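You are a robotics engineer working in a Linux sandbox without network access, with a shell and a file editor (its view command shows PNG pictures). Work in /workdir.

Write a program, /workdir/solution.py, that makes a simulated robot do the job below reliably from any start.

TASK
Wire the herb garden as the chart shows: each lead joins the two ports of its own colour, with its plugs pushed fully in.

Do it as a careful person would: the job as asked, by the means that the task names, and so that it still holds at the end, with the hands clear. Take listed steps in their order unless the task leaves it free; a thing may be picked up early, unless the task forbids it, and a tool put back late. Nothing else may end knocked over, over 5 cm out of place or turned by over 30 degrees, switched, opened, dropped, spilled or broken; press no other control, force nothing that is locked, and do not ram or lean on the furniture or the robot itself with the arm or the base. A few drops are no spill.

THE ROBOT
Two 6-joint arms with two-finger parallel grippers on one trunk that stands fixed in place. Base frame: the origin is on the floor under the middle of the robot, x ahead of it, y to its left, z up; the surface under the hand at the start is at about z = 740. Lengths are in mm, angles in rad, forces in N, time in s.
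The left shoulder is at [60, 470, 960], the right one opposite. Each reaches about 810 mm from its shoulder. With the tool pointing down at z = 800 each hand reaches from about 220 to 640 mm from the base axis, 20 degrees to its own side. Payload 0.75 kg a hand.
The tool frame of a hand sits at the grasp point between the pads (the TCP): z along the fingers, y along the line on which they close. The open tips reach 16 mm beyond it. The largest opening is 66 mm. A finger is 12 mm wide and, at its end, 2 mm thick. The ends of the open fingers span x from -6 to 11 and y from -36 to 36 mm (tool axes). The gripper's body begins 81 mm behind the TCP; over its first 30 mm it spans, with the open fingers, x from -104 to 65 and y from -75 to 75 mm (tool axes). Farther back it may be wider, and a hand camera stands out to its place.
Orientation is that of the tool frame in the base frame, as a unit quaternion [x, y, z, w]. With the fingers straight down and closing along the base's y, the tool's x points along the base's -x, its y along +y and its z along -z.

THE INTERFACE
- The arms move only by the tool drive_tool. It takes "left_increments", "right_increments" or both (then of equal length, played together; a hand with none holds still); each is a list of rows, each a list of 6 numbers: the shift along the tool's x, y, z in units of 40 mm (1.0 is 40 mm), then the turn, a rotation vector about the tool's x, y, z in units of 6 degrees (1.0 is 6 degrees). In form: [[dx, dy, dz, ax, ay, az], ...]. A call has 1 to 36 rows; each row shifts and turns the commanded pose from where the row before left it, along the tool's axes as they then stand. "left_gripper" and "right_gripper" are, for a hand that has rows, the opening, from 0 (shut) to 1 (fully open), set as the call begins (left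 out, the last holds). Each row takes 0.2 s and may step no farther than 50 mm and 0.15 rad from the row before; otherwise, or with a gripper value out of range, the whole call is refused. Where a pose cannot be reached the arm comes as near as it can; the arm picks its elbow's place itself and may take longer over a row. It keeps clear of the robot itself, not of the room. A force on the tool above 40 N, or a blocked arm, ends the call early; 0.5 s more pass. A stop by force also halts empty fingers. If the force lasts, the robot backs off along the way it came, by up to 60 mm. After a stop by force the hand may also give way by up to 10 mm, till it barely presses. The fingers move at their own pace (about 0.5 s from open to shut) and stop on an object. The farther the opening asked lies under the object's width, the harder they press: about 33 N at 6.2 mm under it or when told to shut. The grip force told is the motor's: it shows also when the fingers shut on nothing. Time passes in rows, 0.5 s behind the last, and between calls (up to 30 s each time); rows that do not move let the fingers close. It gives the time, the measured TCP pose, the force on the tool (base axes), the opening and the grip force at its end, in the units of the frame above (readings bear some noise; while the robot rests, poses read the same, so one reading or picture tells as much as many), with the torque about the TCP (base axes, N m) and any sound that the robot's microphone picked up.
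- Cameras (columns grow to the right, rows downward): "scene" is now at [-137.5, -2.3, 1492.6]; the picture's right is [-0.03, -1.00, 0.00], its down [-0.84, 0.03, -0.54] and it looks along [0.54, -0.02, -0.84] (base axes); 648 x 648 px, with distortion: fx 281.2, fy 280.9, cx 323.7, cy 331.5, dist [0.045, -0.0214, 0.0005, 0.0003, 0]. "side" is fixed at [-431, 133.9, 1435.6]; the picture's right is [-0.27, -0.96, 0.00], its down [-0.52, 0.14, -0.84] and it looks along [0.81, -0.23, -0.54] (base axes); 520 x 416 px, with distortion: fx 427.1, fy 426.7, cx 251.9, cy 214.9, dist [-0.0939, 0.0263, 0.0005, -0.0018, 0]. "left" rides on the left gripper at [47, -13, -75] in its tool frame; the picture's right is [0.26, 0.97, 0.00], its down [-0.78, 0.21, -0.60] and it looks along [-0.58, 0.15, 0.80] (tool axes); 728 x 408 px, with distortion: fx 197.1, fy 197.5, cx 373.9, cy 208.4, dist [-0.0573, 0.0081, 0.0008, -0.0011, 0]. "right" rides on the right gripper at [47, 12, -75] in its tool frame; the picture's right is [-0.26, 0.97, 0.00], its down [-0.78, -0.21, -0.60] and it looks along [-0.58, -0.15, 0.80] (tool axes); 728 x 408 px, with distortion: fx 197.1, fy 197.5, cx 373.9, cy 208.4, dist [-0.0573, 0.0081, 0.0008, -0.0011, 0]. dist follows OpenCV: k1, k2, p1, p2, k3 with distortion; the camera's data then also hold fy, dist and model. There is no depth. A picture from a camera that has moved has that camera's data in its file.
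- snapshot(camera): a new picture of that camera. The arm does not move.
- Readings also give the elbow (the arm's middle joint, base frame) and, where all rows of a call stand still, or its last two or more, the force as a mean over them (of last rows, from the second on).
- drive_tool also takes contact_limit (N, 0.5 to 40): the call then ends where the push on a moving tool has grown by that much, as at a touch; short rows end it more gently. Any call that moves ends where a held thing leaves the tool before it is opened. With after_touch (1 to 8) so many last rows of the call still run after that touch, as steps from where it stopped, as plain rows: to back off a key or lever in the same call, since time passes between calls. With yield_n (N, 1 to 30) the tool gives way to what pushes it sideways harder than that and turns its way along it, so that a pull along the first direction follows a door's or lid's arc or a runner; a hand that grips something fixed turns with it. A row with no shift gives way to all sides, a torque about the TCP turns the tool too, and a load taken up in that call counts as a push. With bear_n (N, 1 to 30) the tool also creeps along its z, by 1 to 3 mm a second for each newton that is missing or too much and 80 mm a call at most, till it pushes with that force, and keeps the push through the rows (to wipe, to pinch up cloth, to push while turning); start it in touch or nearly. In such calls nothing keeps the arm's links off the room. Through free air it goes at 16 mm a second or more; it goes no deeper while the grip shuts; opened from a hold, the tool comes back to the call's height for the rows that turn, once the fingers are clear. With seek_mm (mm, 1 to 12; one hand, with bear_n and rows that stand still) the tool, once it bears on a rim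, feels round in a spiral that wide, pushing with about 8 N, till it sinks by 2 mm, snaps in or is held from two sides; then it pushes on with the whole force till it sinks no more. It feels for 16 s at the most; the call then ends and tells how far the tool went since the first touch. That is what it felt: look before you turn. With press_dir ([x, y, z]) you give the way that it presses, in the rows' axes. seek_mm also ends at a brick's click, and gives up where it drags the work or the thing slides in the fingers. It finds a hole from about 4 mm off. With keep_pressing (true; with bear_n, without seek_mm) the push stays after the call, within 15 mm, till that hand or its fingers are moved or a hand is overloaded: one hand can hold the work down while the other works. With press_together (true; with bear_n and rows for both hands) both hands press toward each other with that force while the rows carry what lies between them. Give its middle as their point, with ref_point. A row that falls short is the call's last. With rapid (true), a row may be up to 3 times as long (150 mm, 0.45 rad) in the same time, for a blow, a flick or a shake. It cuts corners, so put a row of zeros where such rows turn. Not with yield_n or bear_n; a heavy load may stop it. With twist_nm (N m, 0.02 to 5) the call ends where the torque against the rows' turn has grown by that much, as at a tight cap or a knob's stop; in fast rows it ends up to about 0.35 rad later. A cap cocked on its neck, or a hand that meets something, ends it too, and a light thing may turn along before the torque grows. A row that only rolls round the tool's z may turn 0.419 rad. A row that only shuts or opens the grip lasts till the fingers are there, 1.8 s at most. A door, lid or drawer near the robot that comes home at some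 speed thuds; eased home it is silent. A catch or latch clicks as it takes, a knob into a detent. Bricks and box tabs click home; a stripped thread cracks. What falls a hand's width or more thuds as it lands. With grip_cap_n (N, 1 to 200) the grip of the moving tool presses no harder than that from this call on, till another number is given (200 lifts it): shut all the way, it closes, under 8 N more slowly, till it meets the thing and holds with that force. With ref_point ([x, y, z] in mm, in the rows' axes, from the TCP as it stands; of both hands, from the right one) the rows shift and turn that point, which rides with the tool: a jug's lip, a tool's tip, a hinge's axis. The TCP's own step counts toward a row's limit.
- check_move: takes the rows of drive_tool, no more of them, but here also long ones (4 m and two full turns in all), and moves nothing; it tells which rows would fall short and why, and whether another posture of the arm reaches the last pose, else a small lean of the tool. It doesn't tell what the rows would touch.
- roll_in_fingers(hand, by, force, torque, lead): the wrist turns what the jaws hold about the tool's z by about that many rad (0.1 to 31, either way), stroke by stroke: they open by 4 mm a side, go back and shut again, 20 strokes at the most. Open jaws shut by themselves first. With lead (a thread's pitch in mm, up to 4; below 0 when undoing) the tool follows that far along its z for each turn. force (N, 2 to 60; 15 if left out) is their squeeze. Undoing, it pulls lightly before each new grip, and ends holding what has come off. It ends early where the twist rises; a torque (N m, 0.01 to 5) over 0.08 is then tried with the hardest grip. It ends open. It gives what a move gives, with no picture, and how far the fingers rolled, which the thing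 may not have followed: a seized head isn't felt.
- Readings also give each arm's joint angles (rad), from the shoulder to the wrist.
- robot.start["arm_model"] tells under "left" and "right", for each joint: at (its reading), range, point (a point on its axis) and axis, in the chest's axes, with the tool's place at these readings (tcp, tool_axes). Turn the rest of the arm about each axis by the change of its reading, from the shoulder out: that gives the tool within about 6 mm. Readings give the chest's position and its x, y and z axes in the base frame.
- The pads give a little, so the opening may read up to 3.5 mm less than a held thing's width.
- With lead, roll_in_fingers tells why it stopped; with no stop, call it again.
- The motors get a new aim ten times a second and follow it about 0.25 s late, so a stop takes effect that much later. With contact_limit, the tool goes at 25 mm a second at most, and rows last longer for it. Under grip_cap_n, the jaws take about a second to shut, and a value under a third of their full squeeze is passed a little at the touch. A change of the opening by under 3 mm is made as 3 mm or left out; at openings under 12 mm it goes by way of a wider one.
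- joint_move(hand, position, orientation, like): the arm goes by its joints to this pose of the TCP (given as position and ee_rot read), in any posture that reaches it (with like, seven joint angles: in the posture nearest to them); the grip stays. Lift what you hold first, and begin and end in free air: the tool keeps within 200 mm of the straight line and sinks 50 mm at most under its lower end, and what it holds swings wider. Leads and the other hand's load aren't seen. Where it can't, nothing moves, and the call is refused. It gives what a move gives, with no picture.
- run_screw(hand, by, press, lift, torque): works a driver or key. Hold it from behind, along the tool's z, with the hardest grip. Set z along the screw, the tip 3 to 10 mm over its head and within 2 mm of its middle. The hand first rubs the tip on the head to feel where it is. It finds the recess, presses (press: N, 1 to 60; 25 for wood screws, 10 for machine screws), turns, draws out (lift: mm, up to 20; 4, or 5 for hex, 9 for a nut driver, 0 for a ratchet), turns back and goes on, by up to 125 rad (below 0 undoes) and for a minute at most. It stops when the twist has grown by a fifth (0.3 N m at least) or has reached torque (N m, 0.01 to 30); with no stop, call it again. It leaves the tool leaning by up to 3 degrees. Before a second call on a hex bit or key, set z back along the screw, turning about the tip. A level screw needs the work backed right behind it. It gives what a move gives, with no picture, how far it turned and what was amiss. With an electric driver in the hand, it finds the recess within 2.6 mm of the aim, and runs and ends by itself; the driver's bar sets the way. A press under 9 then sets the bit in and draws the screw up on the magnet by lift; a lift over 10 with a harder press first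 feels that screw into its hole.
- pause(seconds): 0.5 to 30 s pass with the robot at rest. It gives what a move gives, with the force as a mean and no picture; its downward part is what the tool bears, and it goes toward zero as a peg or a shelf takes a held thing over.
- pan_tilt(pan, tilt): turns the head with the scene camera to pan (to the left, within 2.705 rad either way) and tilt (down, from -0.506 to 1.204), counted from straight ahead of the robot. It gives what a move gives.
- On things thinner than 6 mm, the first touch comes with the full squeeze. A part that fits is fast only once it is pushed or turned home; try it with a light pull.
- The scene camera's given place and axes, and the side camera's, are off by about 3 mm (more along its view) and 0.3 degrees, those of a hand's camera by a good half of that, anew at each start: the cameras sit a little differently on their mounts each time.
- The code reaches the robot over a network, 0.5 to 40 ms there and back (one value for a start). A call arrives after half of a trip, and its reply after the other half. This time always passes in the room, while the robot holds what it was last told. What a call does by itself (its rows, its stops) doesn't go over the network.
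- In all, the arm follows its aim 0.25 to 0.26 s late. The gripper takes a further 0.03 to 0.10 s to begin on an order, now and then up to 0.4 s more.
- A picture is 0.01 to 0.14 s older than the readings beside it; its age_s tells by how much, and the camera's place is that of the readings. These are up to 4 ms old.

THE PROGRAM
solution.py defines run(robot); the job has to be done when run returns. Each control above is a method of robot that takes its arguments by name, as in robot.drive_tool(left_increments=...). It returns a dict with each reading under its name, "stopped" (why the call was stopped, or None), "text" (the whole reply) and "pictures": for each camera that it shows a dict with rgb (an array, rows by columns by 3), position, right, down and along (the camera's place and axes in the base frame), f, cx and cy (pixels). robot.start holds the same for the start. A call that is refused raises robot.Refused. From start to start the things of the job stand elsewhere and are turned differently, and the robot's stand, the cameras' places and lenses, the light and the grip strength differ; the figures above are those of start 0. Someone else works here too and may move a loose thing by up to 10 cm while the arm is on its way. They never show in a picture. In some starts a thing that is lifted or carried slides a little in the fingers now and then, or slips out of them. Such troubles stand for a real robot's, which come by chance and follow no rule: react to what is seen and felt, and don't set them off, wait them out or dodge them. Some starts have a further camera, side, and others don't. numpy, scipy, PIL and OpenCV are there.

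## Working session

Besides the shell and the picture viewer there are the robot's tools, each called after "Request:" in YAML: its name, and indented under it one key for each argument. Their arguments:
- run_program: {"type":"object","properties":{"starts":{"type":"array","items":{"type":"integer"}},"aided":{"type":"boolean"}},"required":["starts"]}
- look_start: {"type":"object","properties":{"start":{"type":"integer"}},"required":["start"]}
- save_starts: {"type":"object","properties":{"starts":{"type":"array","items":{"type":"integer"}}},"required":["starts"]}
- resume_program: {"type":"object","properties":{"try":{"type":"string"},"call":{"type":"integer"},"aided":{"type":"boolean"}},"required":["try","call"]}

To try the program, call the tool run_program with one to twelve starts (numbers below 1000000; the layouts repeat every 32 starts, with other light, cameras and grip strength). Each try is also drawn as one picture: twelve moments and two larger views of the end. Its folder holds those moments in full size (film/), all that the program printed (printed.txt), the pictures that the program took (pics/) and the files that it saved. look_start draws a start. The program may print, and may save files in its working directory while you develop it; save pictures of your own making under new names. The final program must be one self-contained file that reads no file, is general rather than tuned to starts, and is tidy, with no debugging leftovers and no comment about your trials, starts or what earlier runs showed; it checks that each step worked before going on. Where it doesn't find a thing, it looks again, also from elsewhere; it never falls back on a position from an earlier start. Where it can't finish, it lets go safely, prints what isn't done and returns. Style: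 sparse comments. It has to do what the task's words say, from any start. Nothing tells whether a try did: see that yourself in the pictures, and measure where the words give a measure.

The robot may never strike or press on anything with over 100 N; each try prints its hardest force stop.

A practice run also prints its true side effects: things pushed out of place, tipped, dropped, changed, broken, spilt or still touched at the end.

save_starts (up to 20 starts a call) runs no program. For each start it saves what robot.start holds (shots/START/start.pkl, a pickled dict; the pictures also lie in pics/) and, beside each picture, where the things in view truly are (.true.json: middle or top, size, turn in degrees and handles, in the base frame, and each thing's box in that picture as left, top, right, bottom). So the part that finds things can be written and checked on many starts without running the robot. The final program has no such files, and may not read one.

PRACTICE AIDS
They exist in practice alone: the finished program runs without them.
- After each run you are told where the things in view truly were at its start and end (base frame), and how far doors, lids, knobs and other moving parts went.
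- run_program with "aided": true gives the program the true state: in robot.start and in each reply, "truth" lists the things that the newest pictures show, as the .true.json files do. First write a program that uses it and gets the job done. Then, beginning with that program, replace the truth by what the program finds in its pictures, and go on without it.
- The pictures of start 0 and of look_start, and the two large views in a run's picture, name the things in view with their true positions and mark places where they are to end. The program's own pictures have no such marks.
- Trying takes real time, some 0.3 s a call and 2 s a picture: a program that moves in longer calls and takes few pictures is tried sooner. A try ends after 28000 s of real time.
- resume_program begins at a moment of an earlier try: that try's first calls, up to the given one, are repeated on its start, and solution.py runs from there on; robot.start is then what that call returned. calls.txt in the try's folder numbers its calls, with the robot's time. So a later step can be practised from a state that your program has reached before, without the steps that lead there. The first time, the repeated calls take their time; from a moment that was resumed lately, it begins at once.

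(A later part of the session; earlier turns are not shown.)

View /workdir/dev/v1.png

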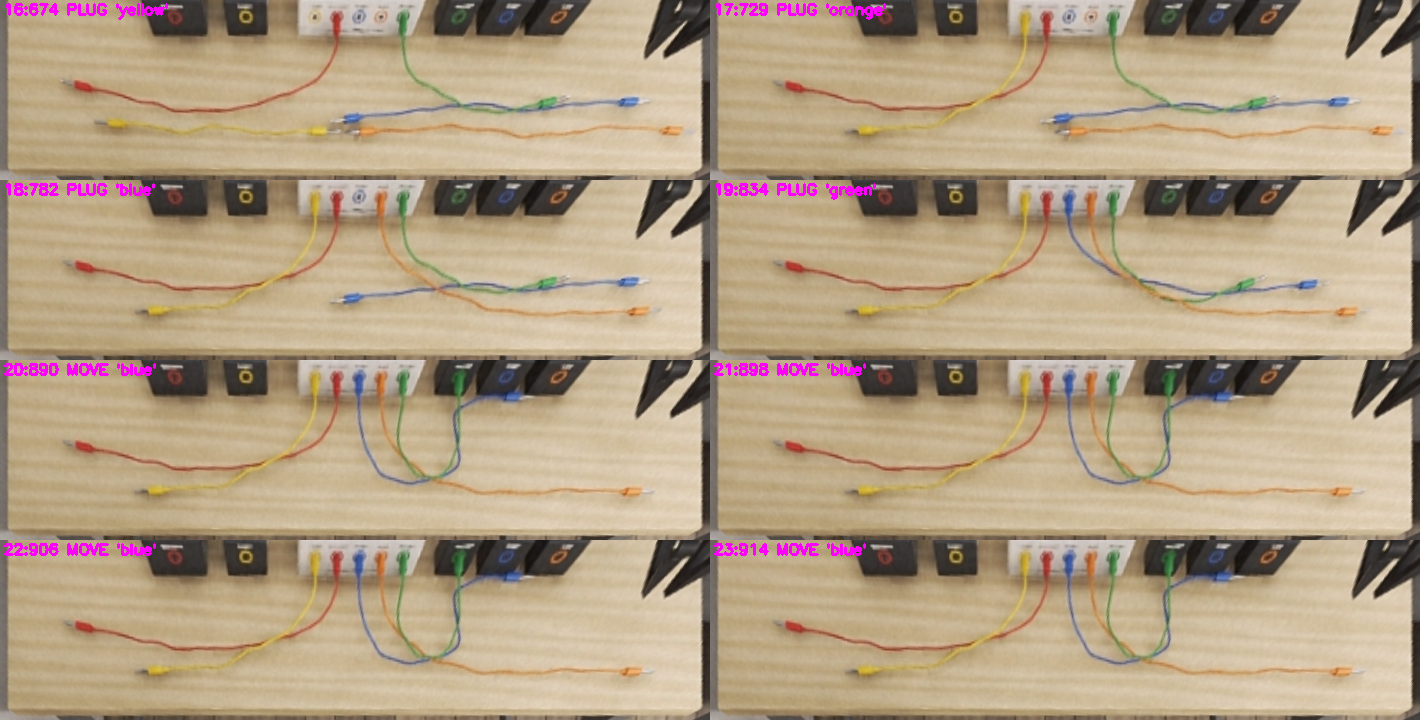

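View /workdir/dev/v.png

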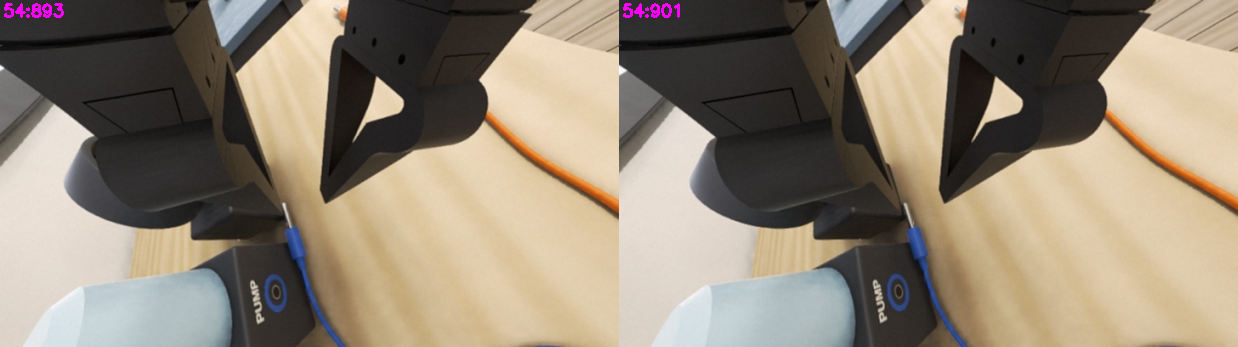

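```bash
cd /workdir/src; wc -l *.py; cat job.py
```

```text
    22 a1.py
     8 a10.py
    27 a11.py
     9 a12.py
     8 a13.py
    16 a14.py
    16 a15.py
     8 a2.py
    16 a3.py
    13 a4.py
    36 a5.py
    13 a6.py
    20 a7.py
    23 a8.py
    35 a9.py
   206 arm.py
   197 arm_019.py
   197 arm_020.py
   206 arm_021.py
   206 arm_022.py
   206 arm_024.py
   206 arm_025.py
   206 arm_027.py
     7 build.py
    26 d1.py
    17 d10.py
    17 d11.py
    15 d12.py
    17 d13.py
     8 d2.py
    11 d3.py
    32 d4.py
    16 d5.py
    39 d6.py
    36 d7.py
    30 d8.py
    21 d9.py
    25 dbg.py
    43 e1.py
    49 e2.py
     9 env.py
    11 f1.py
    53 head.py
    48 head_019.py
    52 head_020.py
    52 head_021.py
    52 head_022.py
    53 head_024.py
    53 head_025.py
    53 head_027.py
   669 job.py
   424 job_017.py
   534 job_019.py
   565 job_020.py
   602 job_021.py
   600 job_022.py
   635 job_024.py
   658 job_025.py
   658 job_027.py
    10 logs.py
    16 p1.py
     6 p2.py
     7 p3.py
    21 p4.py
    21 p5.py
    17 p6.py
   281 plan.py
   209 plan_017.py
   229 plan_019.py
   230 plan_020.py
   240 plan_021.py
   279 plan_022.py
   279 plan_024.py
   280 plan_025.py
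   281 plan_027.py
    11 q1.py
    21 q10.py
    14 q11.py
    20 q12.py
    31 q13.py
    18 q14.py
    12 q15.py
    12 q16.py
    11 q17.py
    18 q18.py
    24 q19.py
     9 q2.py
    23 q20.py
    16 q21.py
    14 q22.py
    11 q3.py
    15 q4.py
    24 q5.py
    18 q6.py
     9 q7.py
    23 q8.py
    14 q9.py
    10 s1.py
    16 sc.py
    11 sub.py
    18 t1.py
    15 t10.py
    13 t11.py
    21 t12.py
     7 t2.py
    17 t3.py
    21 t4.py
    22 t5.py
     8 t6.py
    16 t7.py
    36 t8.py
    19 t9.py
    14 v.py
    14 v2.py
   472 vis.py
   375 vis_017.py
   422 vis_019.py
   428 vis_020.py
   446 vis_021.py
   446 vis_022.py
   457 vis_024.py
   462 vis_025.py
   472 vis_027.py
    28 x1.py
    21 x2.py
 15171 total

# ---------------------------------------------------------------- the job

PATIENCE = 18  # rounds without a further plug in
HEAD_POSES = ((-0.05, 0.95), (0.1, 0.85), (-0.2, 1.05), (0.0, 0.75))
SWAY = np.radians([(3, 0, 1.5), (0, 1.5, 0), (-3, 0, -1.5), (0, -1.5, 0)] * 2 + [(0, 0, 0)])
LOOKOUTS = ((-55, 12, 20), (-55, 40, 20), (-28, 8, 16), (-55, -16, 20), (-28, 30, 16), (-55, 60, 20), (-45, -40, 20))
SURE = 2.2  # of a port's ring
NARROW = 17.0  # an opening that just clears a plug
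MISSES = ((0, 0), (0, 0), (0, 2.5), (0, -2.5), (-2.5, 0), (2.5, 0))


def same(plug, other, within):
    return other is not None and other.colour == plug.colour and norm(other.centre - plug.centre) < within


def in_front(plug, port):
    return abs(plug.centre[1] - port.place[1]) < 75


def holding(arm):
    return 10 < arm.opening < 15


class Job:
    def __init__(self, robot):
        self.robot = robot
        self.arms = [Arm(robot, 'left'), Arm(robot, 'right')]
        self.wood, self.mouths, self.usual_skew = {}, {}, {}
        self.grip_offset = {arm: np.zeros(3) for arm in self.arms}
        self.ports, self.planner, self.scene = [], None, None
        self.failures, self.grasps_tried, self.searches = [], [], 0
        self.fresh, self.seen_close, self.tugged = None, [], False
        self.drag = np.zeros(3)

    def failed_at(self, colour, place, *kinds):
        return sum(c == colour and norm(p - place) < 25 and (kind in kinds or not kinds)
                   for c, p, kind in self.failures)

    def fail(self, plug, kind):
        note('   FAIL', plug.colour, kind)  #D
        self.failures.append((plug.colour, plug.centre, kind))
        if kind in ('cramped', 'missed') and plug.centre[0] < PLATFORM_X + 110:
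            self.planner.berth = min(self.planner.berth + 8, 24)

    # ---- looking from afar

    def look(self, camera):
        view = View(self.robot.snapshot(camera=camera)['pictures'][camera], self.wood.get(camera, WOOD))
        note('      pic', self.robot.n, camera)  #D
        if self.planner:
            here = view.balance(self.planner.face)
            view.wood = (here + self.wood.setdefault(camera, here)) / 2
        return view

    def look_from(self, arm, level=False):
        """A picture of the hand's camera. With level, it also tells how the hand is truly turned."""
        view = self.look(arm.name).turned(arm.skew, arm.p)
        if level:
            rotation = find_skew(view, self.usual_skew[arm] @ arm.skew.T if arm in self.usual_skew else None)
            arm.correct(rotation)
            view = view.turned(rotation, arm.p)
        return view

    def calibrate(self, arm):
        """Finds how the hand is truly turned, from the controller's edges."""
        side = np.sign(arm.shoulder[1])
        for back in (125, 105, 90):
            place = np.array([self.planner.face - back, self.planner.middle + side * (back + 20), TABLE_Z + 95])
            self.approach(arm, place, orient(-0.25 * side, 0.5), opening=FULL_OPENING)
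            self.look_from(arm, level=True)
        self.usual_skew[arm] = arm.skew
        note('CALIBRATED', arm.name, np.degrees(turn_vector(arm.skew)))  #D
        self.park(arm)

    def survey_ports(self):
        best = 0, []
        for pan, tilt in HEAD_POSES:
            self.robot.pan_tilt(pan=pan, tilt=tilt)
            view = self.look('scene')
            view.balance(500)
            best = max(best, find_ports(view, 2 * list(HUE), np.arange(380, 680, 2.0)), key=lambda found: found[0])
            if best[0] > SURE:
                break
        if best[0] > 0.3:
            self.ports = [Port(*found) for found in best[1]]
            self.planner = Planner(self.arms, self.ports)
        note('ports', [(p.colour, p.place) for p in self.ports])  #D

    def find_again(self, port):
        """Looks anew for a port that the hand did not find where it was expected."""
        pan, tilt = HEAD_POSES[port.setbacks % len(HEAD_POSES)]
        self.robot.pan_tilt(pan=pan, tilt=tilt)
        sure, found = find_ports(self.look('scene'), [port.colour], self.planner.face + np.arange(-10, 10.1, 2),
                                 [p.place[1] for p in self.ports if p is not port])
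        if sure > SURE and norm(found[0][1] - port.place) > 20:
            port.place = found[0][1]
            self.planner.arrange()

    def free_ports(self, colour):
        return [p for p in self.ports if p.colour == colour and not p.filled]

    def plugged_in(self, view, colour, centre):
        """Whether what seems to lie at centre is a plug in a port."""
        raised = view.p + (centre - view.p) * (PORT_Z - view.p[2]) / (centre[2] - view.p[2])
        return any(p.filled and p.colour == colour and abs(raised[1] - p.place[1]) < 14
                   and raised[0] > p.place[0] - 50 for p in self.ports)

    def survey_plugs(self, views):
        """The loose plugs that these pictures show."""
        face, (low, high), plugs = self.planner.face, self.planner.ends, []
        xs, ys = np.arange(face - 285, face - 7, 2.0), np.arange(low - 70, high + 70, 2.0)
        for colour in filter(self.free_ports, TINT):
            found = []
            for view in views:
                for score, c, yaw in find_lying(view, view.mask(colour), xs, ys, TABLE_Z + BODY_R):
                    score -= 0.15 * self.failed_at(colour, c, 'unseen')
                    if score > 0.2 and not self.plugged_in(view, colour, c):
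                        found.append((score + likeness(view, c, yaw), c, yaw))
            found = apart(found)[:len(self.free_ports(colour)) + 1]  #D
            note('  ', colour, [(round(float(s), 2), c[:2], round(np.degrees(y) % 360)) for s, c, y in found[:3]], self.robot.lying(colour))  #D
            plugs += [Plug(colour, c, yaw) for _, c, yaw in apart(found)[:len(self.free_ports(colour))]]
        for plug in plugs:
            self.pair_up(plug, plugs)
        return plugs

    def pair_up(self, plug, plugs):
        """Gives a plug its partner and its port. The pin of a stretched lead points away from the other end."""
        plug.partner = next((p for p in plugs if p.colour == plug.colour and p is not plug), None)
        ends = [p.place for p in self.ports if p.colour == plug.colour and p.filled]
        for end in [plug.partner.centre] if plug.partner else ends:
            if heading(plug.yaw) @ (end - plug.centre) > 260:
                plug.yaw += np.pi
        plug.yaw = next((p.yaw for p in self.seen_close[::-1] if same(plug, p, 15)), plug.yaw)
        on_left = plug.centre[1] > plug.partner.centre[1] if plug.partner else np.sin(plug.yaw) > 0
        plug.port = (max if on_left else min)(self.free_ports(plug.colour), key=lambda p: p.place[1])

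    def look_over_table(self):
        """Pictures of the whole table from the hands' cameras."""
        views = []
        for arm in self.arms:
            for y in (0.8 * arm.shoulder[1], 0.25 * arm.shoulder[1]):
                arm.travel(np.array([self.planner.face - 170, y, TABLE_Z + 170]), orient(0, -0.15),
                           opening=FULL_OPENING)
                views.append(self.look_from(arm, level=True))
            self.park(arm)
        return views

    def in_doubt(self, port):
        """Whether a port that was worked on needs another look from close by."""
        own = self.scene.mask(port.colour, False)
        if not port.filled:
            return fullness(self.scene, own, port.place) > 0.55
        if fullness(self.scene, np.max([self.scene.mask(c, False) for c in TINT], 0), port.place) < 0.3:
            port.snapped = port.firm = port.home = False
        return not port.home

    # ---- looking from close by

    def sight_plug(self, arm, plug, reach, trust):
        """A lying plug as the hand's camera sees it, with the view; or None."""
        view = self.look_from(arm)
        centre, g = plug.centre, np.arange(-reach, reach + 0.1, 1.5)
        found = find_lying(view, view.mask(plug.colour), centre[0] + g, centre[1] + g, centre[2], plug.yaw, trust)
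        for score, c, yaw in sorted(found, key=lambda f: norm(f[1] - centre) / 150 - f[0])[:2]:
            fit = fit_lying(view, plug.colour, c, yaw) if score > 0.4 else None
            note('      lying', score, c, np.degrees(yaw), fit)  #D
            if fit and abs(fit[0][2] - centre[2]) < 25:
                c, a = fit
                return Plug(plug.colour, c, np.arctan2(a[1], a[0]), (2 * (0.026 - a[2]) + plug.dip) / 3), view
        return None

    def sight_port(self, port, entry):
        """Looks at a port between the open fingers, in the posture that will plug it. False if it isn't there."""
        arm, mouth, hold, known = entry.arm, port.place, usual_hold(entry.tilt), False
        lookouts = list(np.array(LOOKOUTS) * [1, -np.sign(arm.shoulder[1]), 1])
        for _ in range(len(LOOKOUTS) + 2):
            if known:
                arm.line(*hold.pose(mouth + [-11, 0, 11], entry.roll), 8, opening=54)
            elif lookouts:
                self.approach(arm, *hold.pose(mouth + lookouts.pop(0), entry.roll),
                              hold.pose(mouth, entry.roll), opening=FULL_OPENING)
            else:
                break
            ring = find_ring(self.look_from(arm, level=True), mouth, port.colour, 16 if known else 52)
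            if ring is not None and abs(ring[0] - port.place[0]) < 35:
                shift, mouth = norm(ring - mouth), ring
                self.mouths[arm, port] = mouth
                if known and shift < 8:
                    break
                known = True
            elif known:
                break
        note('   mouth', mouth, mouth - port.place)  #D
        return known

    def sight_held(self, arm, colour, held, weight):
        """Corrects how a plug is held by a picture; weight is what the picture counts for its place."""
        view = self.look_from(arm)
        fit = fit_held(view.in_frame(arm.p, arm.R), colour, held.centre, held.pitch)
        note('      held', fit and (fit[0], round(np.degrees(fit[1]), 1)), arm.opening, self.robot.near(colour, arm), held.centre, np.degrees(held.pitch))  #D
        if fit:
            shift, swing = fit[0] - held.centre, fit[1] - held.pitch
            held = Held(held.centre + shift * (weight if norm(shift) < 3 else 1),
                        held.pitch + swing * (0.5 if abs(swing) < 0.07 else 0.9))
        return view, held

    def sight_mouth(self, view, port, mouth):
        """The port's middle once more, past the held plug."""
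        ring = fit_ring(view, mouth, port.colour, mouth[0])
        if ring is None:
            ring = find_ring(view, mouth, port.colour, 7, mouth[0])
        if ring is None:
            ring = find_arch(view, port.colour, mouth)
        if ring is None or norm(ring - mouth) > 9:
            return mouth
        return ring + 0.7 * (mouth[0] - ring[0]) * (ring - view.p) / (ring[0] - view.p[0])

    # ---- moving

    def withdraw(self, arm):
        p, R = self.planner.gate(arm.p, arm.R)
        if norm(p - arm.p) > 3:
            arm.line(p, R)

    def approach(self, arm, p, R, onward=None, **options):
        """Goes to a pose, in the posture that suits the pose after it. False if the hand is held up."""
        self.withdraw(arm)
        gate, _ = self.planner.gate(p, R)
        arm.travel(gate, R, arm.ik(*(onward or (p, R))), **options)
        if norm(arm.p - gate) < 45:
            arm.line(p, R, 15)
        return norm(arm.p - p) < 25

    def park(self, arm):
        if self.planner:
            self.withdraw(arm)
            arm.line(arm.p + Z * max(TRAVEL_Z + 40 - arm.p[2], 0), arm.R)
        pose = np.array([290, arm.shoulder[1] * 1.03, TABLE_Z + 290]), orient(0, -0.2)
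        arm.travel(*pose)
        arm.settle(arm.ik(*pose))

    # ---- picking and laying

    def fit_fingers(self, view, plug, grasp):
        """Fits the grasp to the leads round the plug.

        Gives the grasp, how to nudge the plug away from a lead at its flank (None if there is none),
        and whether a lead lies over it.
        """
        foreign = view.foreign(plug.colour)
        a, b = heading(plug.yaw), np.cross(Z, heading(plug.yaw))
        along, side = np.arange(-24, 46.0), np.arange(-26, 26.1, 0.5)
        points = plug.centre + along[:, None, None] * a + side[:, None] * b
        busy = np.maximum(view.at(points - 4 * Z, foreign) * (abs(side) > 6),
                          view.at(points - 4 * Z, view.mask(plug.colour)) * (abs(side) > 13))
        on_top = view.at(points + 5 * Z, foreign)[:, abs(side) < 5].sum(1) / 2

        def under(at):
            return abs(along - grasp.along - at + 1) < 9

        at = min((0, -2, 3, 6, 10), key=lambda at: on_top[under(at)].sum() + abs(at))
        beside, nudge = busy[under(at)].sum(0) / 2, None
        if beside[abs(side) < 16].sum() > 6:
            shifts = [0] + [d for d in (-4, 4, -8, 8) if np.sign(d) * b @ grasp.up(plug.yaw) < 0.2
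                            and self.planner.clearance(*grasp.pose(plug.centre + d * b, plug.yaw), NARROW) > MARGIN]
            nudge = b * min(shifts, key=lambda d: beside[abs(side - d) < 13].sum() + abs(d))
< truncated lines 395-488 >
...self.caught_another(arm, view, plug.colour):
            self.fail(plug, 'tangled')
            return self.lay(plug, grasp, close_by=True)
        return held

    def put_down(self, arm, p, R):
        if not self.approach(arm, p + Z * 26, R):
            p, R = np.array([min(arm.p[0], self.planner.face - 60), arm.p[1], p[2]]), arm.R
            arm.line(p + Z * 26, R, 10)
        arm.touch_down(p + Z * 12, R, Z, 30)
        note('      laid', arm.p - p, arm.opening)  #D
        arm.grip(22)
        arm.line(arm.p + Z * 40, R, 10)

    def put_down_here(self, arm):
        self.put_down(arm, np.array([self.planner.face - CLEAR_OF_FACE, arm.p[1], TABLE_Z + FINGER_END]), arm.R)

    def lay(self, plug, grasp, close_by=False):
        """Puts the held plug down where there is room for the next grasp."""
        avoid = [p for c, p, _ in self.failures if c == plug.colour]
        spot = self.fresh = self.planner.free_spot(self.scene, plug, grasp, avoid, close_by)
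        if spot:
            self.put_down(grasp.arm, *replace(grasp, roll=0.0).pose(spot.centre, spot.yaw))
        else:
            self.put_down_here(grasp.arm)

    # ---- plugging

    def enter(self, port, held):
        """Finds the port with the held plug's pin and pushes the plug in. Gives what went wrong, if anything."""
        arm, roll, trim = port.entry.arm, port.entry.roll, np.zeros(3)
        mouth, tries = self.mouths[arm, port], 0

        def advance(x, offset, step):
            """Moves the tip to x before the mouth; gives how far it ends from there."""
            p, R = held.pose(mouth + [x, *offset], roll)
            arm.line(p + trim, R, step, learn=False)
            error = arm.p + arm.R @ held.tip - mouth - [x, *offset]
            note('      aim', x, error, trim, arm.force, self.robot.near(port.colour, arm))  #D
            return error

        for attempt in range(len(MISSES) + 3):
            _, held = self.sight_held(arm, port.colour, held, 0.5 if attempt else 1)
            self.grip_offset[arm] = held.centre * Y
            if not (holding(arm) and 0.25 < held.pitch < 0.85 and tries < len(MISSES)):
                break
            if not attempt and not self.approach(arm, *held.pose(mouth + [-45, 0, 6], roll), held.pose(mouth, roll)):
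                return 'snagged'
            for x, z, step in ((-26, 2, 6), (-12, 0, 4)):
                error = advance(x, (0, z), step)
                if norm(error) > 22:
                    return 'snagged'
                trim -= 0.6 * error * [0, 1, 1]
            self.drag = arm.force
            view, held = self.sight_held(arm, port.colour, held, 0.5)
            mouth = self.mouths[arm, port] = self.sight_mouth(view, port, mouth)
            error = advance(-3, MISSES[tries], 2.5) * [0, 1, 1]
            trim -= 0.6 * error
            if norm(error) < 3:
                tries += 1
                if advance(8, MISSES[tries - 1], 2)[0] > -4.5 and self.push_home(port, held):
                    return None
            arm.line(*held.pose(mouth + [-18, 0, 0], roll), 6, learn=False)
            arm.line(*held.pose(mouth + [-48, 0, 6], roll), 12, learn=False)
        return 'no entry'

    def push_home(self, port, held):
        """Pushes in short steps, swaying, and harder where the plug doesn't yield, till it goes no farther.

        False if the plug behaves as one that stands on the face beside the port.
        """
        arm, mouth = port.entry.arm, self.mouths[port.entry.arm, port]
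        arm.snapped, force, gained, deepest, stalls, since_snap = False, 6.0, 3.0, 0.0, 0, []
        hardest = 21 if port.snapped else 33
        gentle = max(np.sqrt(max(33 ** 2 - norm(self.drag[1:]) ** 2, 0)) + self.drag[0], 5)
        start = arm.p + arm.R @ held.tip - mouth - 1.5 * Z
        for stroke in range(30):
            before = arm.p + arm.R @ held.tip - mouth
            back = start - before
            advance = np.r_[np.clip(gained, 1, 3), np.clip(back[1:] / 4, -1.2, 1.2)] + Z * np.clip(back[2] + 3, -3, 0)
            arm.push(mouth + before * [0, 1, 1], orient(0, held.pitch, port.entry.roll), advance, force, gentle, SWAY)
            tip = arm.p + arm.R @ held.tip - mouth
            depth, gained = tip[0], tip[0] - before[0]
            note('      push F', force, gentle, 'd', depth, 'g', gained, tip[1:], arm.force, arm.snapped, self.robot.near(port.colour, arm))  #D
            if not holding(arm):
                break
            if arm.snapped:
                since_snap.append(gained)
                force, stalls = max(force, 12), len(since_snap)
            elif norm(tip[1:]) > 12 or gained > 8.5 or depth > 43 or (stroke and depth < 9.5):
                arm.relax()
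                return False
            elif depth > deepest + 0.5 and not port.snapped:
                deepest, stalls = depth, 0
            else:
                stalls += force >= hardest - 3
            if stalls >= 4:
                break
            force = min(force + 3 * (gained < 2), hardest)
        arm.relax()
        port.firm = port.snapped or sum(since_snap) > 2.5
        port.snapped |= arm.snapped
        port.pushes += 1
        note('      relaxed', sum(since_snap), arm.force, self.robot.near(port.colour, arm))  #D
        return True

    def let_go(self, entry):
        arm = entry.arm
        arm.grip(22)
        arm.line(arm.p + turn(X * entry.roll) @ [-4, 0, 34], arm.R, 8, learn=False)

    def inspect(self, port):
        """Looks how far the plug is in, from above it. Gives the gap between body and face, or None."""
        arm, gap = port.entry.arm, None
        for shift in ((0, 0, 0), (-12, 4, 4), (10, -4, 8)):
            arm.line(arm.p + shift, arm.R, 8, learn=False, opening=42)
            view = self.look_from(arm)
            mouth = find_arch(view, port.colour, self.mouths[arm, port])
            gap = None if mouth is None else fit_seated(view, port.colour, mouth)
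            if gap is not None:
                break
        port.filled = port.snapped or gap is not None
        port.home = port.firm if gap is None else gap < (3.0 if port.firm else 1.5 if port.pushes > 2 else -9)
        note('   RESULT', port.colour, gap, port.home, self.robot.near(port.colour, arm), 't', self.robot.time)  #D
        return gap

    def take_again(self, port, gap):
        """Grips a plug that stands out of its port by gap. Gives how it is held, or None."""
        arm, roll, mouth = port.entry.arm, port.entry.roll, self.mouths[port.entry.arm, port]
        held = usual_hold(port.entry.tilt, GRIP_AT - 2)
        held.centre += self.grip_offset[arm]
        tip, up = mouth + X * (PIN_LENGTH - gap), turn(X * roll) @ Z
        p, R = held.pose(tip, roll)
        arm.line(p + 24 * up - 6 * X, R, 6, opening=24)
        arm.line(p + 12 * up - 3 * X, R, 4)
        droop = gap / 7
        for lower in (droop + 2, droop + 7):
            arm.line(p - lower * up, R, 4, learn=False, opening=24)
            high = (arm.p - p) @ up + lower
            if high > 1.5:
                arm.line(p - (lower + min(high, 5)) * up, R, 4, learn=False)
            arm.grip(0)
            note('      again', arm.opening, arm.p - p, gap)  #D
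            if holding(arm):
                axis = arm.R.T @ X
                return Held(arm.R.T @ (tip - TIP * X - arm.p), np.arctan2(axis[2], -axis[0]))
            arm.grip(24)
        return None

    def secure(self, port):
        """Checks a plug in its port, and pushes it again while it stands out."""
        for pushes_left in (2, 1, 0):
            gap = self.inspect(port)
            if port.home or not (port.filled and pushes_left):
                return
            held = self.take_again(port, max(gap or 0, 0))
            if held:
                self.push_home(port, held)
            self.let_go(port.entry)

    def revisit(self, port):
        note('VISIT', port.colour, port.place, port.filled)  #D
        port.visits += 1
        entry = port.entry
        p, R = usual_hold(entry.tilt).pose(self.mouths[entry.arm, port] + X * PIN_LENGTH, entry.roll)
        if self.approach(entry.arm, p + turn(X * entry.roll) @ [-4, 0, 34], R, (p - X * PIN_LENGTH, R), opening=42):
            self.secure(port)
        self.park(entry.arm)

    def plug_in(self, plug, grasp, entry):
        arm, port = entry.arm, plug.port
        note('PLUG', "colour='%s'" % plug.colour, plug.centre, '(%d)' % np.degrees(plug.yaw), arm.name, np.degrees([grasp.tilt, grasp.roll, entry.roll]), port.place, 't', self.robot.time)  #D
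        if not self.sight_port(port, entry):
            entry.cost += 6
            port.setbacks += 1
            note('   FAIL', port.colour, 'no port')  #D
            self.park(arm)
            self.find_again(port)
            return True
        held = self.pick(plug, grasp)
        if held:
            port.entry, port.snapped, port.firm, port.pushes = entry, False, False, 0
            trouble = self.enter(port, held)
            if trouble:
                self.fail(plug, trouble)
                if holding(arm):
                    self.lay(plug, grasp, close_by=trouble == 'snagged')
                self.tugged |= trouble == 'snagged'
            else:
                self.let_go(entry)
                self.secure(port)
            if not port.filled:
                entry.cost += 6
                port.setbacks += 1
        self.park(arm)
        return True

    def move(self, plug, spots=()):
        """Takes a plug to the first of the spots that the hand reaches, else to a free one. False if it can't."""
        tried = [grasp for p, grasp in self.grasps_tried if same(plug, p, 25)]
        grasp = self.planner.any_grasp(plug, tried, *spots[:1])
        if grasp is None:
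            return False
        level = replace(grasp, roll=0.0)
        spot = next((s for s in spots if self.planner.grasp_cost(level, s.centre, s.yaw) < 45), None)
        note('DRAW' if spots else 'MOVE', "colour='%s'" % plug.colour, plug.centre, '(%d)' % np.degrees(plug.yaw), grasp.arm.name, np.degrees([grasp.tilt, grasp.roll, grasp.flip]), spot and spot.centre, 't', self.robot.time)  #D
        self.grasps_tried.append((plug, grasp))
        if self.pick(plug, grasp):
            if spot:
                self.put_down(grasp.arm, *level.pose(spot.centre, spot.yaw))
            else:
                self.lay(plug, grasp)
        self.park(grasp.arm)
        return True

    # ---- deciding

    def options(self, plug, plugs):
        """What may be done with a plug, as (how long it should wait, action, its arguments).

        So that no lead is carried round another, all are first drawn out to the side of their outer ports.
        Then the controller is filled from its ends inward, and last the outer ports, short leads first.
        Plugs that lie near the devices are taken before others are plugged in over them.
        """
        planner, port, loose = self.planner, plug.port, len(self.free_ports(plug.colour)) > 1
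        outer = loose and not port.inner and port.side * np.sin(plug.yaw) > 0
        if outer and port.side * (planner.drawn_out(port) - plug.centre[1]) > 60:
            spots = planner.drawing_spots(self.scene, plug, [p for p in plugs if p.colour != plug.colour])
            yield 100 - port.span / 4, self.move, (plug, spots)
        if port.inner:
            beyond = port.side * (port.place[1] - plug.centre[1])
            wait = 400 - abs(port.place[1] - planner.middle) + 2 * max(beyond - 90, 0)
        else:
            wait = (1500 if loose else 700) + port.span / 2
        near = [p for p in plugs if planner.face - p.centre[0] < NEAR_FACE]
        blocked = any(p is not plug and in_front(p, port) for p in near)
        blocks = plug in near and any(in_front(plug, p) for p in self.ports if not p.filled and p is not port)
        wait -= 90 * blocks + 40 * same(plug, self.fresh, 40)
        way = planner.direct(plug, port)
        if way and not self.failed_at(plug.colour, plug.centre, 'unseen', 'missed', 'cramped') % 2:
            yield wait + 280 * blocked, self.plug_in, (plug, *way[1:])
            wait += 1000
        yield min(wait, 480) if blocks else wait + 30, self.move, (plug,)

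    def deal_with(self, plugs):
        """Does the most pressing thing with one of these plugs. False if none can be taken."""
        options = []
        for plug in plugs:
            setbacks = self.failed_at(plug.colour, plug.centre, 'unseen', 'missed', 'cramped') + plug.port.setbacks
            options += [(wait + 30 * setbacks ** 2, *rest) for wait, *rest in self.options(plug, plugs)]
        options.sort(key=lambda option: option[0])
        note('   options', [(round(o[0]), o[2][0].colour, round(o[2][0].centre[1]), 'MDP'[len(o[2]) - 1]) for o in options[:6]])  #D
        self.fresh = None
        return any(action(*arguments) for _, action, arguments in options)

    def step(self):
        """Does the next thing that is needed. False if nothing is left that can be done."""
        self.scene = self.look('scene')
        if self.tugged and all(port.filled for port in self.ports):
            self.tugged = False
            for port in self.ports:
                port.home = False
        doubtful = [port for port in self.ports if port.entry and port.visits < 3 and self.in_doubt(port)]
        for port in doubtful:
            self.revisit(port)
        if doubtful or all(port.filled for port in self.ports):
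            return bool(doubtful)
        if self.deal_with(self.survey_plugs([self.scene])):
            return True
        self.searches += 1
        note('SEARCH')  #D
        return self.searches <= 4 and self.deal_with(self.survey_plugs(self.look_over_table()))

    def stand_down(self):
        for arm in self.arms:
            arm.settle(arm.q)
            if holding(arm):
                self.put_down_here(arm)
            self.park(arm)

    def run(self):
        for arm in self.arms:
            self.park(arm)
        self.survey_ports()
        if not self.ports:
            print('Not done: the ports were not found.')
            return
        for arm in self.arms:
            self.calibrate(arm)
        most, idle = 0, 0
        while idle < PATIENCE:
            if self.robot.time > LIMIT: break  #D
            try:
                if not self.step():
                    break
            except (self.robot.Refused, ValueError) as trouble:
                import traceback; note('TROUBLE', traceback.format_exc())  #D
                print('A step was broken off:', trouble)
                self.stand_down()
            done = sum(port.filled for port in self.ports)
            most, idle = max(most, done), 0 if done > most else idle + 1
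        for port in self.ports:
            if not port.home:
                print('Not done: the %s port at y = %.0f has no plug pushed home.' % (port.colour, port.place[1]))


def run(robot):
    robot = Rec(robot)  #D
    Job(robot).run()
```

```bash
cd /workdir/src; sed -n 268,372p job.py
```

```text
        covered = on_top[along > 0].sum()
        note('      fingers blocked', beside[abs(side) < 16].sum(), 'at', at, 'nudge', nudge, 'covered', covered, 'dip', np.degrees(plug.dip))  #D
        return replace(grasp, along=grasp.along + at), nudge, covered > 10

    def home_in(self, plug, grasp):
        """Brings the open hand over a plug. Gives the plug as it is seen from there, with the view; or None."""
        arm, seen = grasp.arm, plug
        p, R = grasp.pose(plug.centre, plug.yaw)
        above = p + 70 * grasp.up(plug.yaw) - 20 * heading(plug.yaw + grasp.flip)
        if not self.approach(arm, above, R, (p, R), opening=grasp.opening + 4):
            return self.fail(plug, 'cramped')
        for reach, trust, height in ((50, 0.05, 36), (25, 0.2, 16), (18, 0.3, None)):
            sight = self.sight_plug(arm, seen, reach, trust)
            if sight is None:
                return self.fail(plug, 'unseen')
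            moved, seen = norm((sight[0].centre - seen.centre)[:2]), sight[0]
            if heading(seen.yaw) @ heading(plug.yaw) < 0.9:
                self.seen_close.append(Plug(plug.colour, plug.centre, seen.yaw))
                return self.fail(plug, 'turned')
            if moved > reach - 10:
                return self.fail(plug, 'moved')
            p, R = grasp.pose(seen.centre, seen.yaw)
            if height:
                arm.line(p + height * grasp.up(seen.yaw) - R @ self.grip_offset[arm], R, 10)
        self.seen_close = [p for p in self.seen_close if not same(plug, p, 15)]
        return sight

    def close_on(self, plug, grasp, nudge):
        """Brings the fingertips down to the table round a plug that was seen from just above it, and shuts them."""
        arm, offset, up = grasp.arm, self.grip_offset[grasp.arm], grasp.up(plug.yaw)
        p, R = grasp.pose(plug.centre, plug.yaw)
        p, centre = p - R @ offset, plug.centre
        arm.line(p + 10 * up, R, 3, opening=grasp.opening)
        if nudge is not None:
            arm.line(p + 6 * up, R, 2, learn=False)
            arm.grip(NARROW)
            p, centre = p + nudge, centre + nudge
            arm.line(p + 6 * up, R, 2, learn=False)
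        arm.touch_down(p + 6 * up, R, up, 9 if plug.dip > 0.14 else 15)
        note('      touch', R.T @ (arm.p - p), arm.force)  #D
        if abs(grasp.roll) > 0.2 and nudge is None:
            arm.grip(NARROW)
            arm.touch_down(arm.p, R, Z, 6)
            note('      touch', R.T @ (arm.p - p), arm.force)  #D
        centre = arm.R.T @ (centre - arm.p) * [1, 0, 1] + offset
        arm.grip(0)
        note('      shut', arm.opening, centre)  #D
        return centre

    def caught_another(self, arm, view, colour):
        """Whether another lead has come up with the held plug: it stays in the picture as the hand moves aside."""
        before = leads_at_fingers(view, colour)
        note('      leads', before.sum())  #D
        if before.sum() < 40:
            return False
        aside = unit(arm.R[:, 1] * [1, 1, 0])
        arm.line(arm.p + np.copysign(28, aside[0] * (self.planner.face - 150 - arm.p[0])) * aside, arm.R, 10)
        staying = before & leads_at_fingers(self.look_from(arm).in_frame(arm.p, arm.R), colour)
        note('      staying', staying.sum())  #D
        return staying.sum() > 40

    def pick(self, plug, grasp):
        """Takes a plug off the table. Gives how it is held, or None."""
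        arm, sight = grasp.arm, self.home_in(plug, grasp)
        if sight is None:
            return None
        seen, view = sight
        grasp, nudge, covered = self.fit_fingers(view, seen, grasp)
        dip = seen.dip * np.cos(grasp.flip) * (abs(seen.dip) > 0.09)
        leaning = replace(grasp, tilt=min(grasp.tilt - dip, 0.75))
        if dip and self.planner.grasp_cost(leaning, plug.centre, plug.yaw) < 45:
            grasp = leaning
        (p, R), up = grasp.pose(seen.centre, seen.yaw), grasp.up(seen.yaw)
        if not arm.reaches(p, R):
            return self.fail(plug, 'cramped')
        held = Held(self.close_on(seen, grasp, nudge), grasp.tilt + dip)
        if not holding(arm):
            arm.grip(grasp.opening)
            arm.line(arm.p + 40 * up, R, 10)
            return self.fail(plug, 'missed')
        if covered:
            arm.line(arm.p + 6 * up, R, 6)
            arm.line(arm.p - 45 * heading(seen.yaw) + 4 * up, R, 10)
        arm.line(arm.p + 40 * up, R, 10)
        self.withdraw(arm)
        if not holding(arm):
            return self.fail(plug, 'slipped')
        view = self.look_from(arm).in_frame(arm.p, arm.R)
        if not (grasp.flip or self.grip_offset[arm].any()):
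            fit = fit_held(view, plug.colour, held.centre, held.pitch)
            self.grip_offset[arm] = np.clip(fit[0], -3, 3) * Y if fit else np.zeros(3)
            note('      offset', self.grip_offset[arm])  #D
        tangles = sum(c == plug.colour and kind == 'tangled' for c, _, kind in self.failures)
        if tangles < 3 and self.caught_another(arm, view, plug.colour):
            self.fail(plug, 'tangled')
            return self.lay(plug, grasp, close_by=True)
        return held

    def put_down(self, arm, p, R):
        if not self.approach(arm, p + Z * 26, R):
            p, R = np.array([min(arm.p[0], self.planner.face - 60), arm.p[1], p[2]]), arm.R
            arm.line(p + Z * 26, R, 10)
        arm.touch_down(p + Z * 12, R, Z, 30)
        note('      laid', arm.p - p, arm.opening)  #D
        arm.grip(22)
```

```bash
cd /workdir/src; cat head.py arm.py
```

```text
"""Wires the herb garden: each lead goes between the two ports of its own colour.

Lengths are in mm. The devices stand in a row along y with their ports facing the robot.
"""
import copy
import itertools
from dataclasses import dataclass, replace

import cv2
import numpy as np
from scipy import ndimage
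from scipy.optimize import least_squares, linear_sum_assignment
from scipy.spatial.transform import Rotation

TABLE_Z = 740.0
PORT_Z = TABLE_Z + 42
RING_R = 10.4
BODY_R, BODY_HALF, PIN_LENGTH = 7.0, 14.0, 30.0
TIP = BODY_HALF + PIN_LENGTH
PAD_X, FINGER_END = 5.0, 20.0
X, Y, Z = np.eye(3)
norm = np.linalg.norm


def unit(v):
    return v / norm(v, axis=-1, keepdims=True)


def turn(vector):
    return cv2.Rodrigues(np.asarray(vector, float))[0]


def turn_vector(R):
    return Rotation.from_matrix(R).as_rotvec()


def wrap(angle):
    return np.angle(np.exp(1j * angle))


def heading(yaw):
    return np.stack([np.cos(yaw), np.sin(yaw), 0 * yaw], -1)


def orient(yaw, tilt, roll=0.0):
    """Tool axes for a level plug pointing along yaw: the fingers lean by tilt toward
    its pin and are rolled round it."""
    return turn(Z * yaw) @ turn(X * roll) @ turn(Y * (np.pi - tilt))


def grid(xs, ys, zs):
    return np.stack(np.broadcast_arrays(xs, ys, zs), -1).astype(float)


# ---------------------------------------------------------------- arms

JOINT_LOW = np.array([-2.9, -1.7, 0.45, -2.9, -1.7, -2.9])
JOINT_HIGH = np.array([2.9, 1.19, 3.0, 2.9, 2.1, 2.9])
COMPLIANCE = np.array([5.2, 3.6, 3.0, 10, 5, 10]) * 1e-6  # rad per N mm
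FULL_OPENING = 66.0


class Arm:
    """One arm, with its kinematics and the pose that it was last told.

    skew turns the hand's axes as they are read into the true ones.
    """

    def __init__(self, robot, name):
        self.robot, self.name = robot, name
        model = robot.start['arm_model'][name]
        points = np.array(model['point'])
        upper, fore, hand = points[3] - points[1], points[5] - points[3], model['tcp'] - points[5]
        self.shoulder = robot.start['chest position'] + points[1]
        self.links = norm(upper), norm(fore), norm(hand)
        self.crank = model['at'][3] - np.arccos(unit(upper) @ unit(fore))
        mirror = np.sign(model['axis'][0][2])
        self.signs = np.array([mirror, 1, 1, mirror, 1, mirror])
        self.sense, self.learnt = np.zeros(6), np.zeros((2, 6))
        self.skew, self.snapped = np.eye(3), False
        self.read(robot.start)
        self.aim = self.p, self.R

    def fk(self, q):
        waist = turn(Z * q[0])
        fore = waist @ turn(Y * (q[1] + q[2]))
        R = fore @ turn(Z * q[3]) @ turn(Y * q[4]) @ turn(Z * q[5])
        upper = waist @ turn(Y * (q[1] + self.crank))
        return self.shoulder + np.c_[upper[:, 2], fore[:, 2], R[:, 2]] @ self.links, self.skew @ R

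    def ik(self, p, R, near=None):
        """Joint angles for a pose. Of the wrist's two postures: the one nearer to near, or the less twisted."""
        (upper, fore, hand), R = self.links, self.skew.T @ R
        w = p - hand * R[:, 2] - self.shoulder
        bend = np.arccos(np.clip((w @ w - upper ** 2 - fore ** 2) / (2 * upper * fore), -1, 1))
        lean = (np.arctan2(np.hypot(w[0], w[1]), w[2])
                - np.arctan2(fore * np.sin(bend), upper + fore * np.cos(bend)))
        waist = np.arctan2(w[1], w[0])
        M = (turn(Z * waist) @ turn(Y * (lean + bend))).T @ R
        q = np.array([waist, lean - self.crank, bend + self.crank, np.arctan2(M[1, 2], M[0, 2]),
                      np.arccos(np.clip(M[2, 2], -1, 1)), np.arctan2(M[2, 1], -M[2, 0])])
        flipped = np.r_[q[:3], wrap(q[3] + np.pi), -q[4], wrap(q[5] + np.pi)]
        return flipped if (abs(q[3]) > 2 if near is None else norm(flipped - near) < norm(q - near)) else q

    def read(self, reply):
        self.p = np.array(reply[self.name + '_position'], float)
        self.R = self.skew @ Rotation.from_quat(reply[self.name + '_ee_rot']).as_matrix()
        self.q = self.ik(self.p, self.R, self.signs * np.delete(reply[self.name + '_joint angles'], 2))
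        self.force = np.array(reply[self.name + '_force'], float)
        self.opening = reply[self.name + '_opening']
        self.snapped |= 'snap' in str(reply.get('heard'))
        self.reply = reply  #D

    def correct(self, rotation):
        self.skew, self.R = rotation @ self.skew, rotation @ self.R

    def jacobian(self, q, point):
        """How a point, given in tool axes, moves with each joint."""
        places = [p + R @ point for p, R in map(self.fk, q + 1e-4 * np.eye(7, 6))]
        return (np.array(places[:6]) - places[6]).T / 1e-4

    def lead(self, q):
        """How far each joint's aim must lie from q to make up for its sag and friction."""
        fore = np.sin(q[1] + q[2])
        hand = self.fk(q)[1][:, 2] @ heading(q[0])
        weight = 0.6 * np.sin(q[1] + self.crank) + 0.4 * fore + 0.15 * hand
        sag = np.array([0, -3 - 29.5 * weight, -0.5 - 6.3 * fore, 0, 1 - 4 * hand, 0])
        friction = np.array([3.5, 12 + 11.5 * weight, 7.5, 4, 4.5, 3])
        back, forth = self.learnt
        return (sag + self.sense * friction) / 1e3 + (forth + back + self.sense * (forth - back)) / 2

    def send(self, poses, still=0, opening=None):
        """Commands these poses in turn. False if the move was cut short."""
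        rows = []
        for p, R in poses:
            (p0, R0), R = self.aim, self.skew.T @ R
            spin = turn_vector(R0.T @ R)
            n = int(max(norm(p - p0) / 48, norm(spin) / 0.145)) + 1
            for k in range(n):
                shift = (R0 @ turn(spin * k / n)).T @ (p - p0) / n
                rows.append([*(shift / 40), *(np.degrees(spin / n) / 6)])
            self.aim = p, R
        rows += [[0.0] * 6] * still
        options = {} if opening is None else {self.name + '_gripper': opening / FULL_OPENING}
        for i in range(0, len(rows), 36):
            reply = self.robot.drive_tool(**{self.name + '_increments': rows[i:i + 36]}, **options)
            self.read(reply)
            if reply['stopped'] or 'out of reach' in reply['text']:
                note('   CUT', self.name, reply['stopped'], [l for l in reply['text'].split('\n') if 'reach' in l])  #D
                self.settle(self.q)
                return False
        return True

    def follow(self, path, loads=0.0, learn=False, **options):
        """Follows joint positions. With learn, what the big joints fall short by corrects later leads."""
        before, run, poses = self.q, np.zeros(6), []
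        for q, load in zip(path, np.broadcast_to(loads, (len(path), 6))):
            sense = np.where(abs(q - before) > 3e-4, np.sign(q - before), self.sense)
            run = run * (sense == self.sense) + abs(q - before)
            before, self.sense = q, sense
            poses.append(self.fk(q + self.lead(q) + load))
        if not self.send(poses, **options):
            return False
        if learn:
            for joint in np.flatnonzero(run[:3] > 0.012):
                short = np.clip(path[-1][joint] - self.q[joint], -0.012, 0.012)
                self.learnt[int(self.sense[joint] > 0), joint] += 0.3 * short
            note('        track', self.p - self.fk(path[-1])[0], self.learnt[:, :3].ravel() * 1e3, self.force)  #D
        return True

    def through(self, poses):
        path = [self.q]
        for p, R in poses:
            path.append(self.ik(p, R, path[-1]))
        return path[1:]

    def line(self, p, R, step=20.0, learn=True, **options):
        spin = turn_vector(R @ self.R.T)
        n = int(max(norm(p - self.p) / step, norm(spin) / 0.1)) + 1
        poses = [(self.p + t * (p - self.p), turn(spin * t) @ self.R) for t in np.arange(1, n + 1) / n]
        return self.follow(self.through(poses), learn=learn, **options)

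    def travel(self, p, R, near=None, **options):
        """A long move: the wrist joints turn evenly while the hand keeps to the straight line."""
        goal = self.ik(p, R, near)
        n = int(max(norm(p - self.p) / 38, abs(goal - self.q).max() / 0.09)) + 1
        path = []
        for t in np.arange(1, n + 1) / n:
            q, place = self.q + t * (goal - self.q), self.p + t * (p - self.p)
            for _ in range(4):
                J = self.jacobian(q, np.zeros(3))[:, :3]
                q[:3] += np.linalg.solve(J.T @ J + 900 * np.eye(3), J.T @ (place - self.fk(q)[0]))
                q[:3] = np.clip(q[:3], np.minimum(JOINT_LOW, goal)[:3], np.maximum(JOINT_HIGH, goal)[:3])
            path.append(q)
        return self.follow(path, **options)

    def strain(self, p, R, near=None):
        """Zero for an easy posture, more near the limits, infinite out of reach or with the wrist wound up."""
        q = self.ik(p, R, near)
        wrist, yaw = p - self.links[2] * R[:, 2] - self.shoulder, q[0] - q[3] - q[5]
        if (q < JOINT_LOW).any() or (q > JOINT_HIGH).any() or np.hypot(*wrist[:2]) < 100 or abs(yaw) > 2.9:
            return np.inf
        return 30 * max(q[1] - 1.05, 0) + 40 * max(0.35 - abs(q[4]), 0)

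    def extension(self, p, R):
        return norm(p - self.links[2] * R[:, 2] - self.shoulder)

    def reaches(self, p, R):
        p0, R0 = self.aim
        row = [*(R0.T @ (p - p0) / 40), *(np.degrees(turn_vector(R0.T @ self.skew.T @ R)) / 6)]
        return 'short' not in self.robot.check_move(**{self.name + '_increments': [row]})['text']

    def at_ease(self, q, lift=0.0):
        self.sense = np.array([0, -lift, 0, 0, 0, 0])
        return self.fk(q + self.lead(q))

    def relax(self, lift=0.0):
        """Takes the load off whatever the hand presses on; lift takes the shoulder's friction off it too."""
        self.send([self.at_ease(self.q, lift)])

    def settle(self, q):
        """Goes by the joints to a posture, which gives the arm a known aim again."""
        p, R = self.at_ease(q)
        p, R = self.aim = p, self.skew.T @ R
        try:
            self.read(self.robot.joint_move(hand=self.name, position=p.tolist(),
                                            like=np.insert(self.signs * q, 2, 0).tolist(),
                                            orientation=Rotation.from_matrix(R).as_quat().tolist()))
        except self.robot.Refused as refusal:
            note('   REFUSED', refusal)  #D
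            self.aim = self.p, self.skew.T @ self.R

    def grip(self, opening):
        self.send([], still=2, opening=opening)

    def touch_down(self, p, R, up, depth):
        """Goes to p and on against up, till the hand rests on something."""
        lag = None
        for drop in np.arange(0, depth + 1, 3.0):
            if not self.line(p - up * drop, R, 3, learn=False):
                break
            short = (self.p - p) @ up + drop
            note('        down', drop, short, self.force)  #D
            lag = np.clip(short, -1, 1) if lag is None else lag
            if short - lag > (2.8 if self.force @ up > 9 else 5.5) or self.force @ up > 15:
                break
        self.relax(0.5)

    def push(self, pivot, R, advance, force, gentle, leans):
        """Goes on from where the hand is, bearing force along x on the pivot and leaning round it.

        While the arm stretches, its friction adds to the force that is read, so it bears no more than gentle then.
        """
        point = self.R.T @ (pivot - self.p)
        path = self.through((pivot + advance * k / len(leans) - turn(lean) @ R @ point, turn(lean) @ R)
                            for k, lean in enumerate(leans, 1))
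        drawing_in = np.diff([q[2] for q in [self.q] + path]) > 0.004
        forces = np.where(drawing_in, force, min(force, gentle))
        return self.follow(path, np.outer(forces, COMPLIANCE * self.jacobian(self.q, point)[0]))
```

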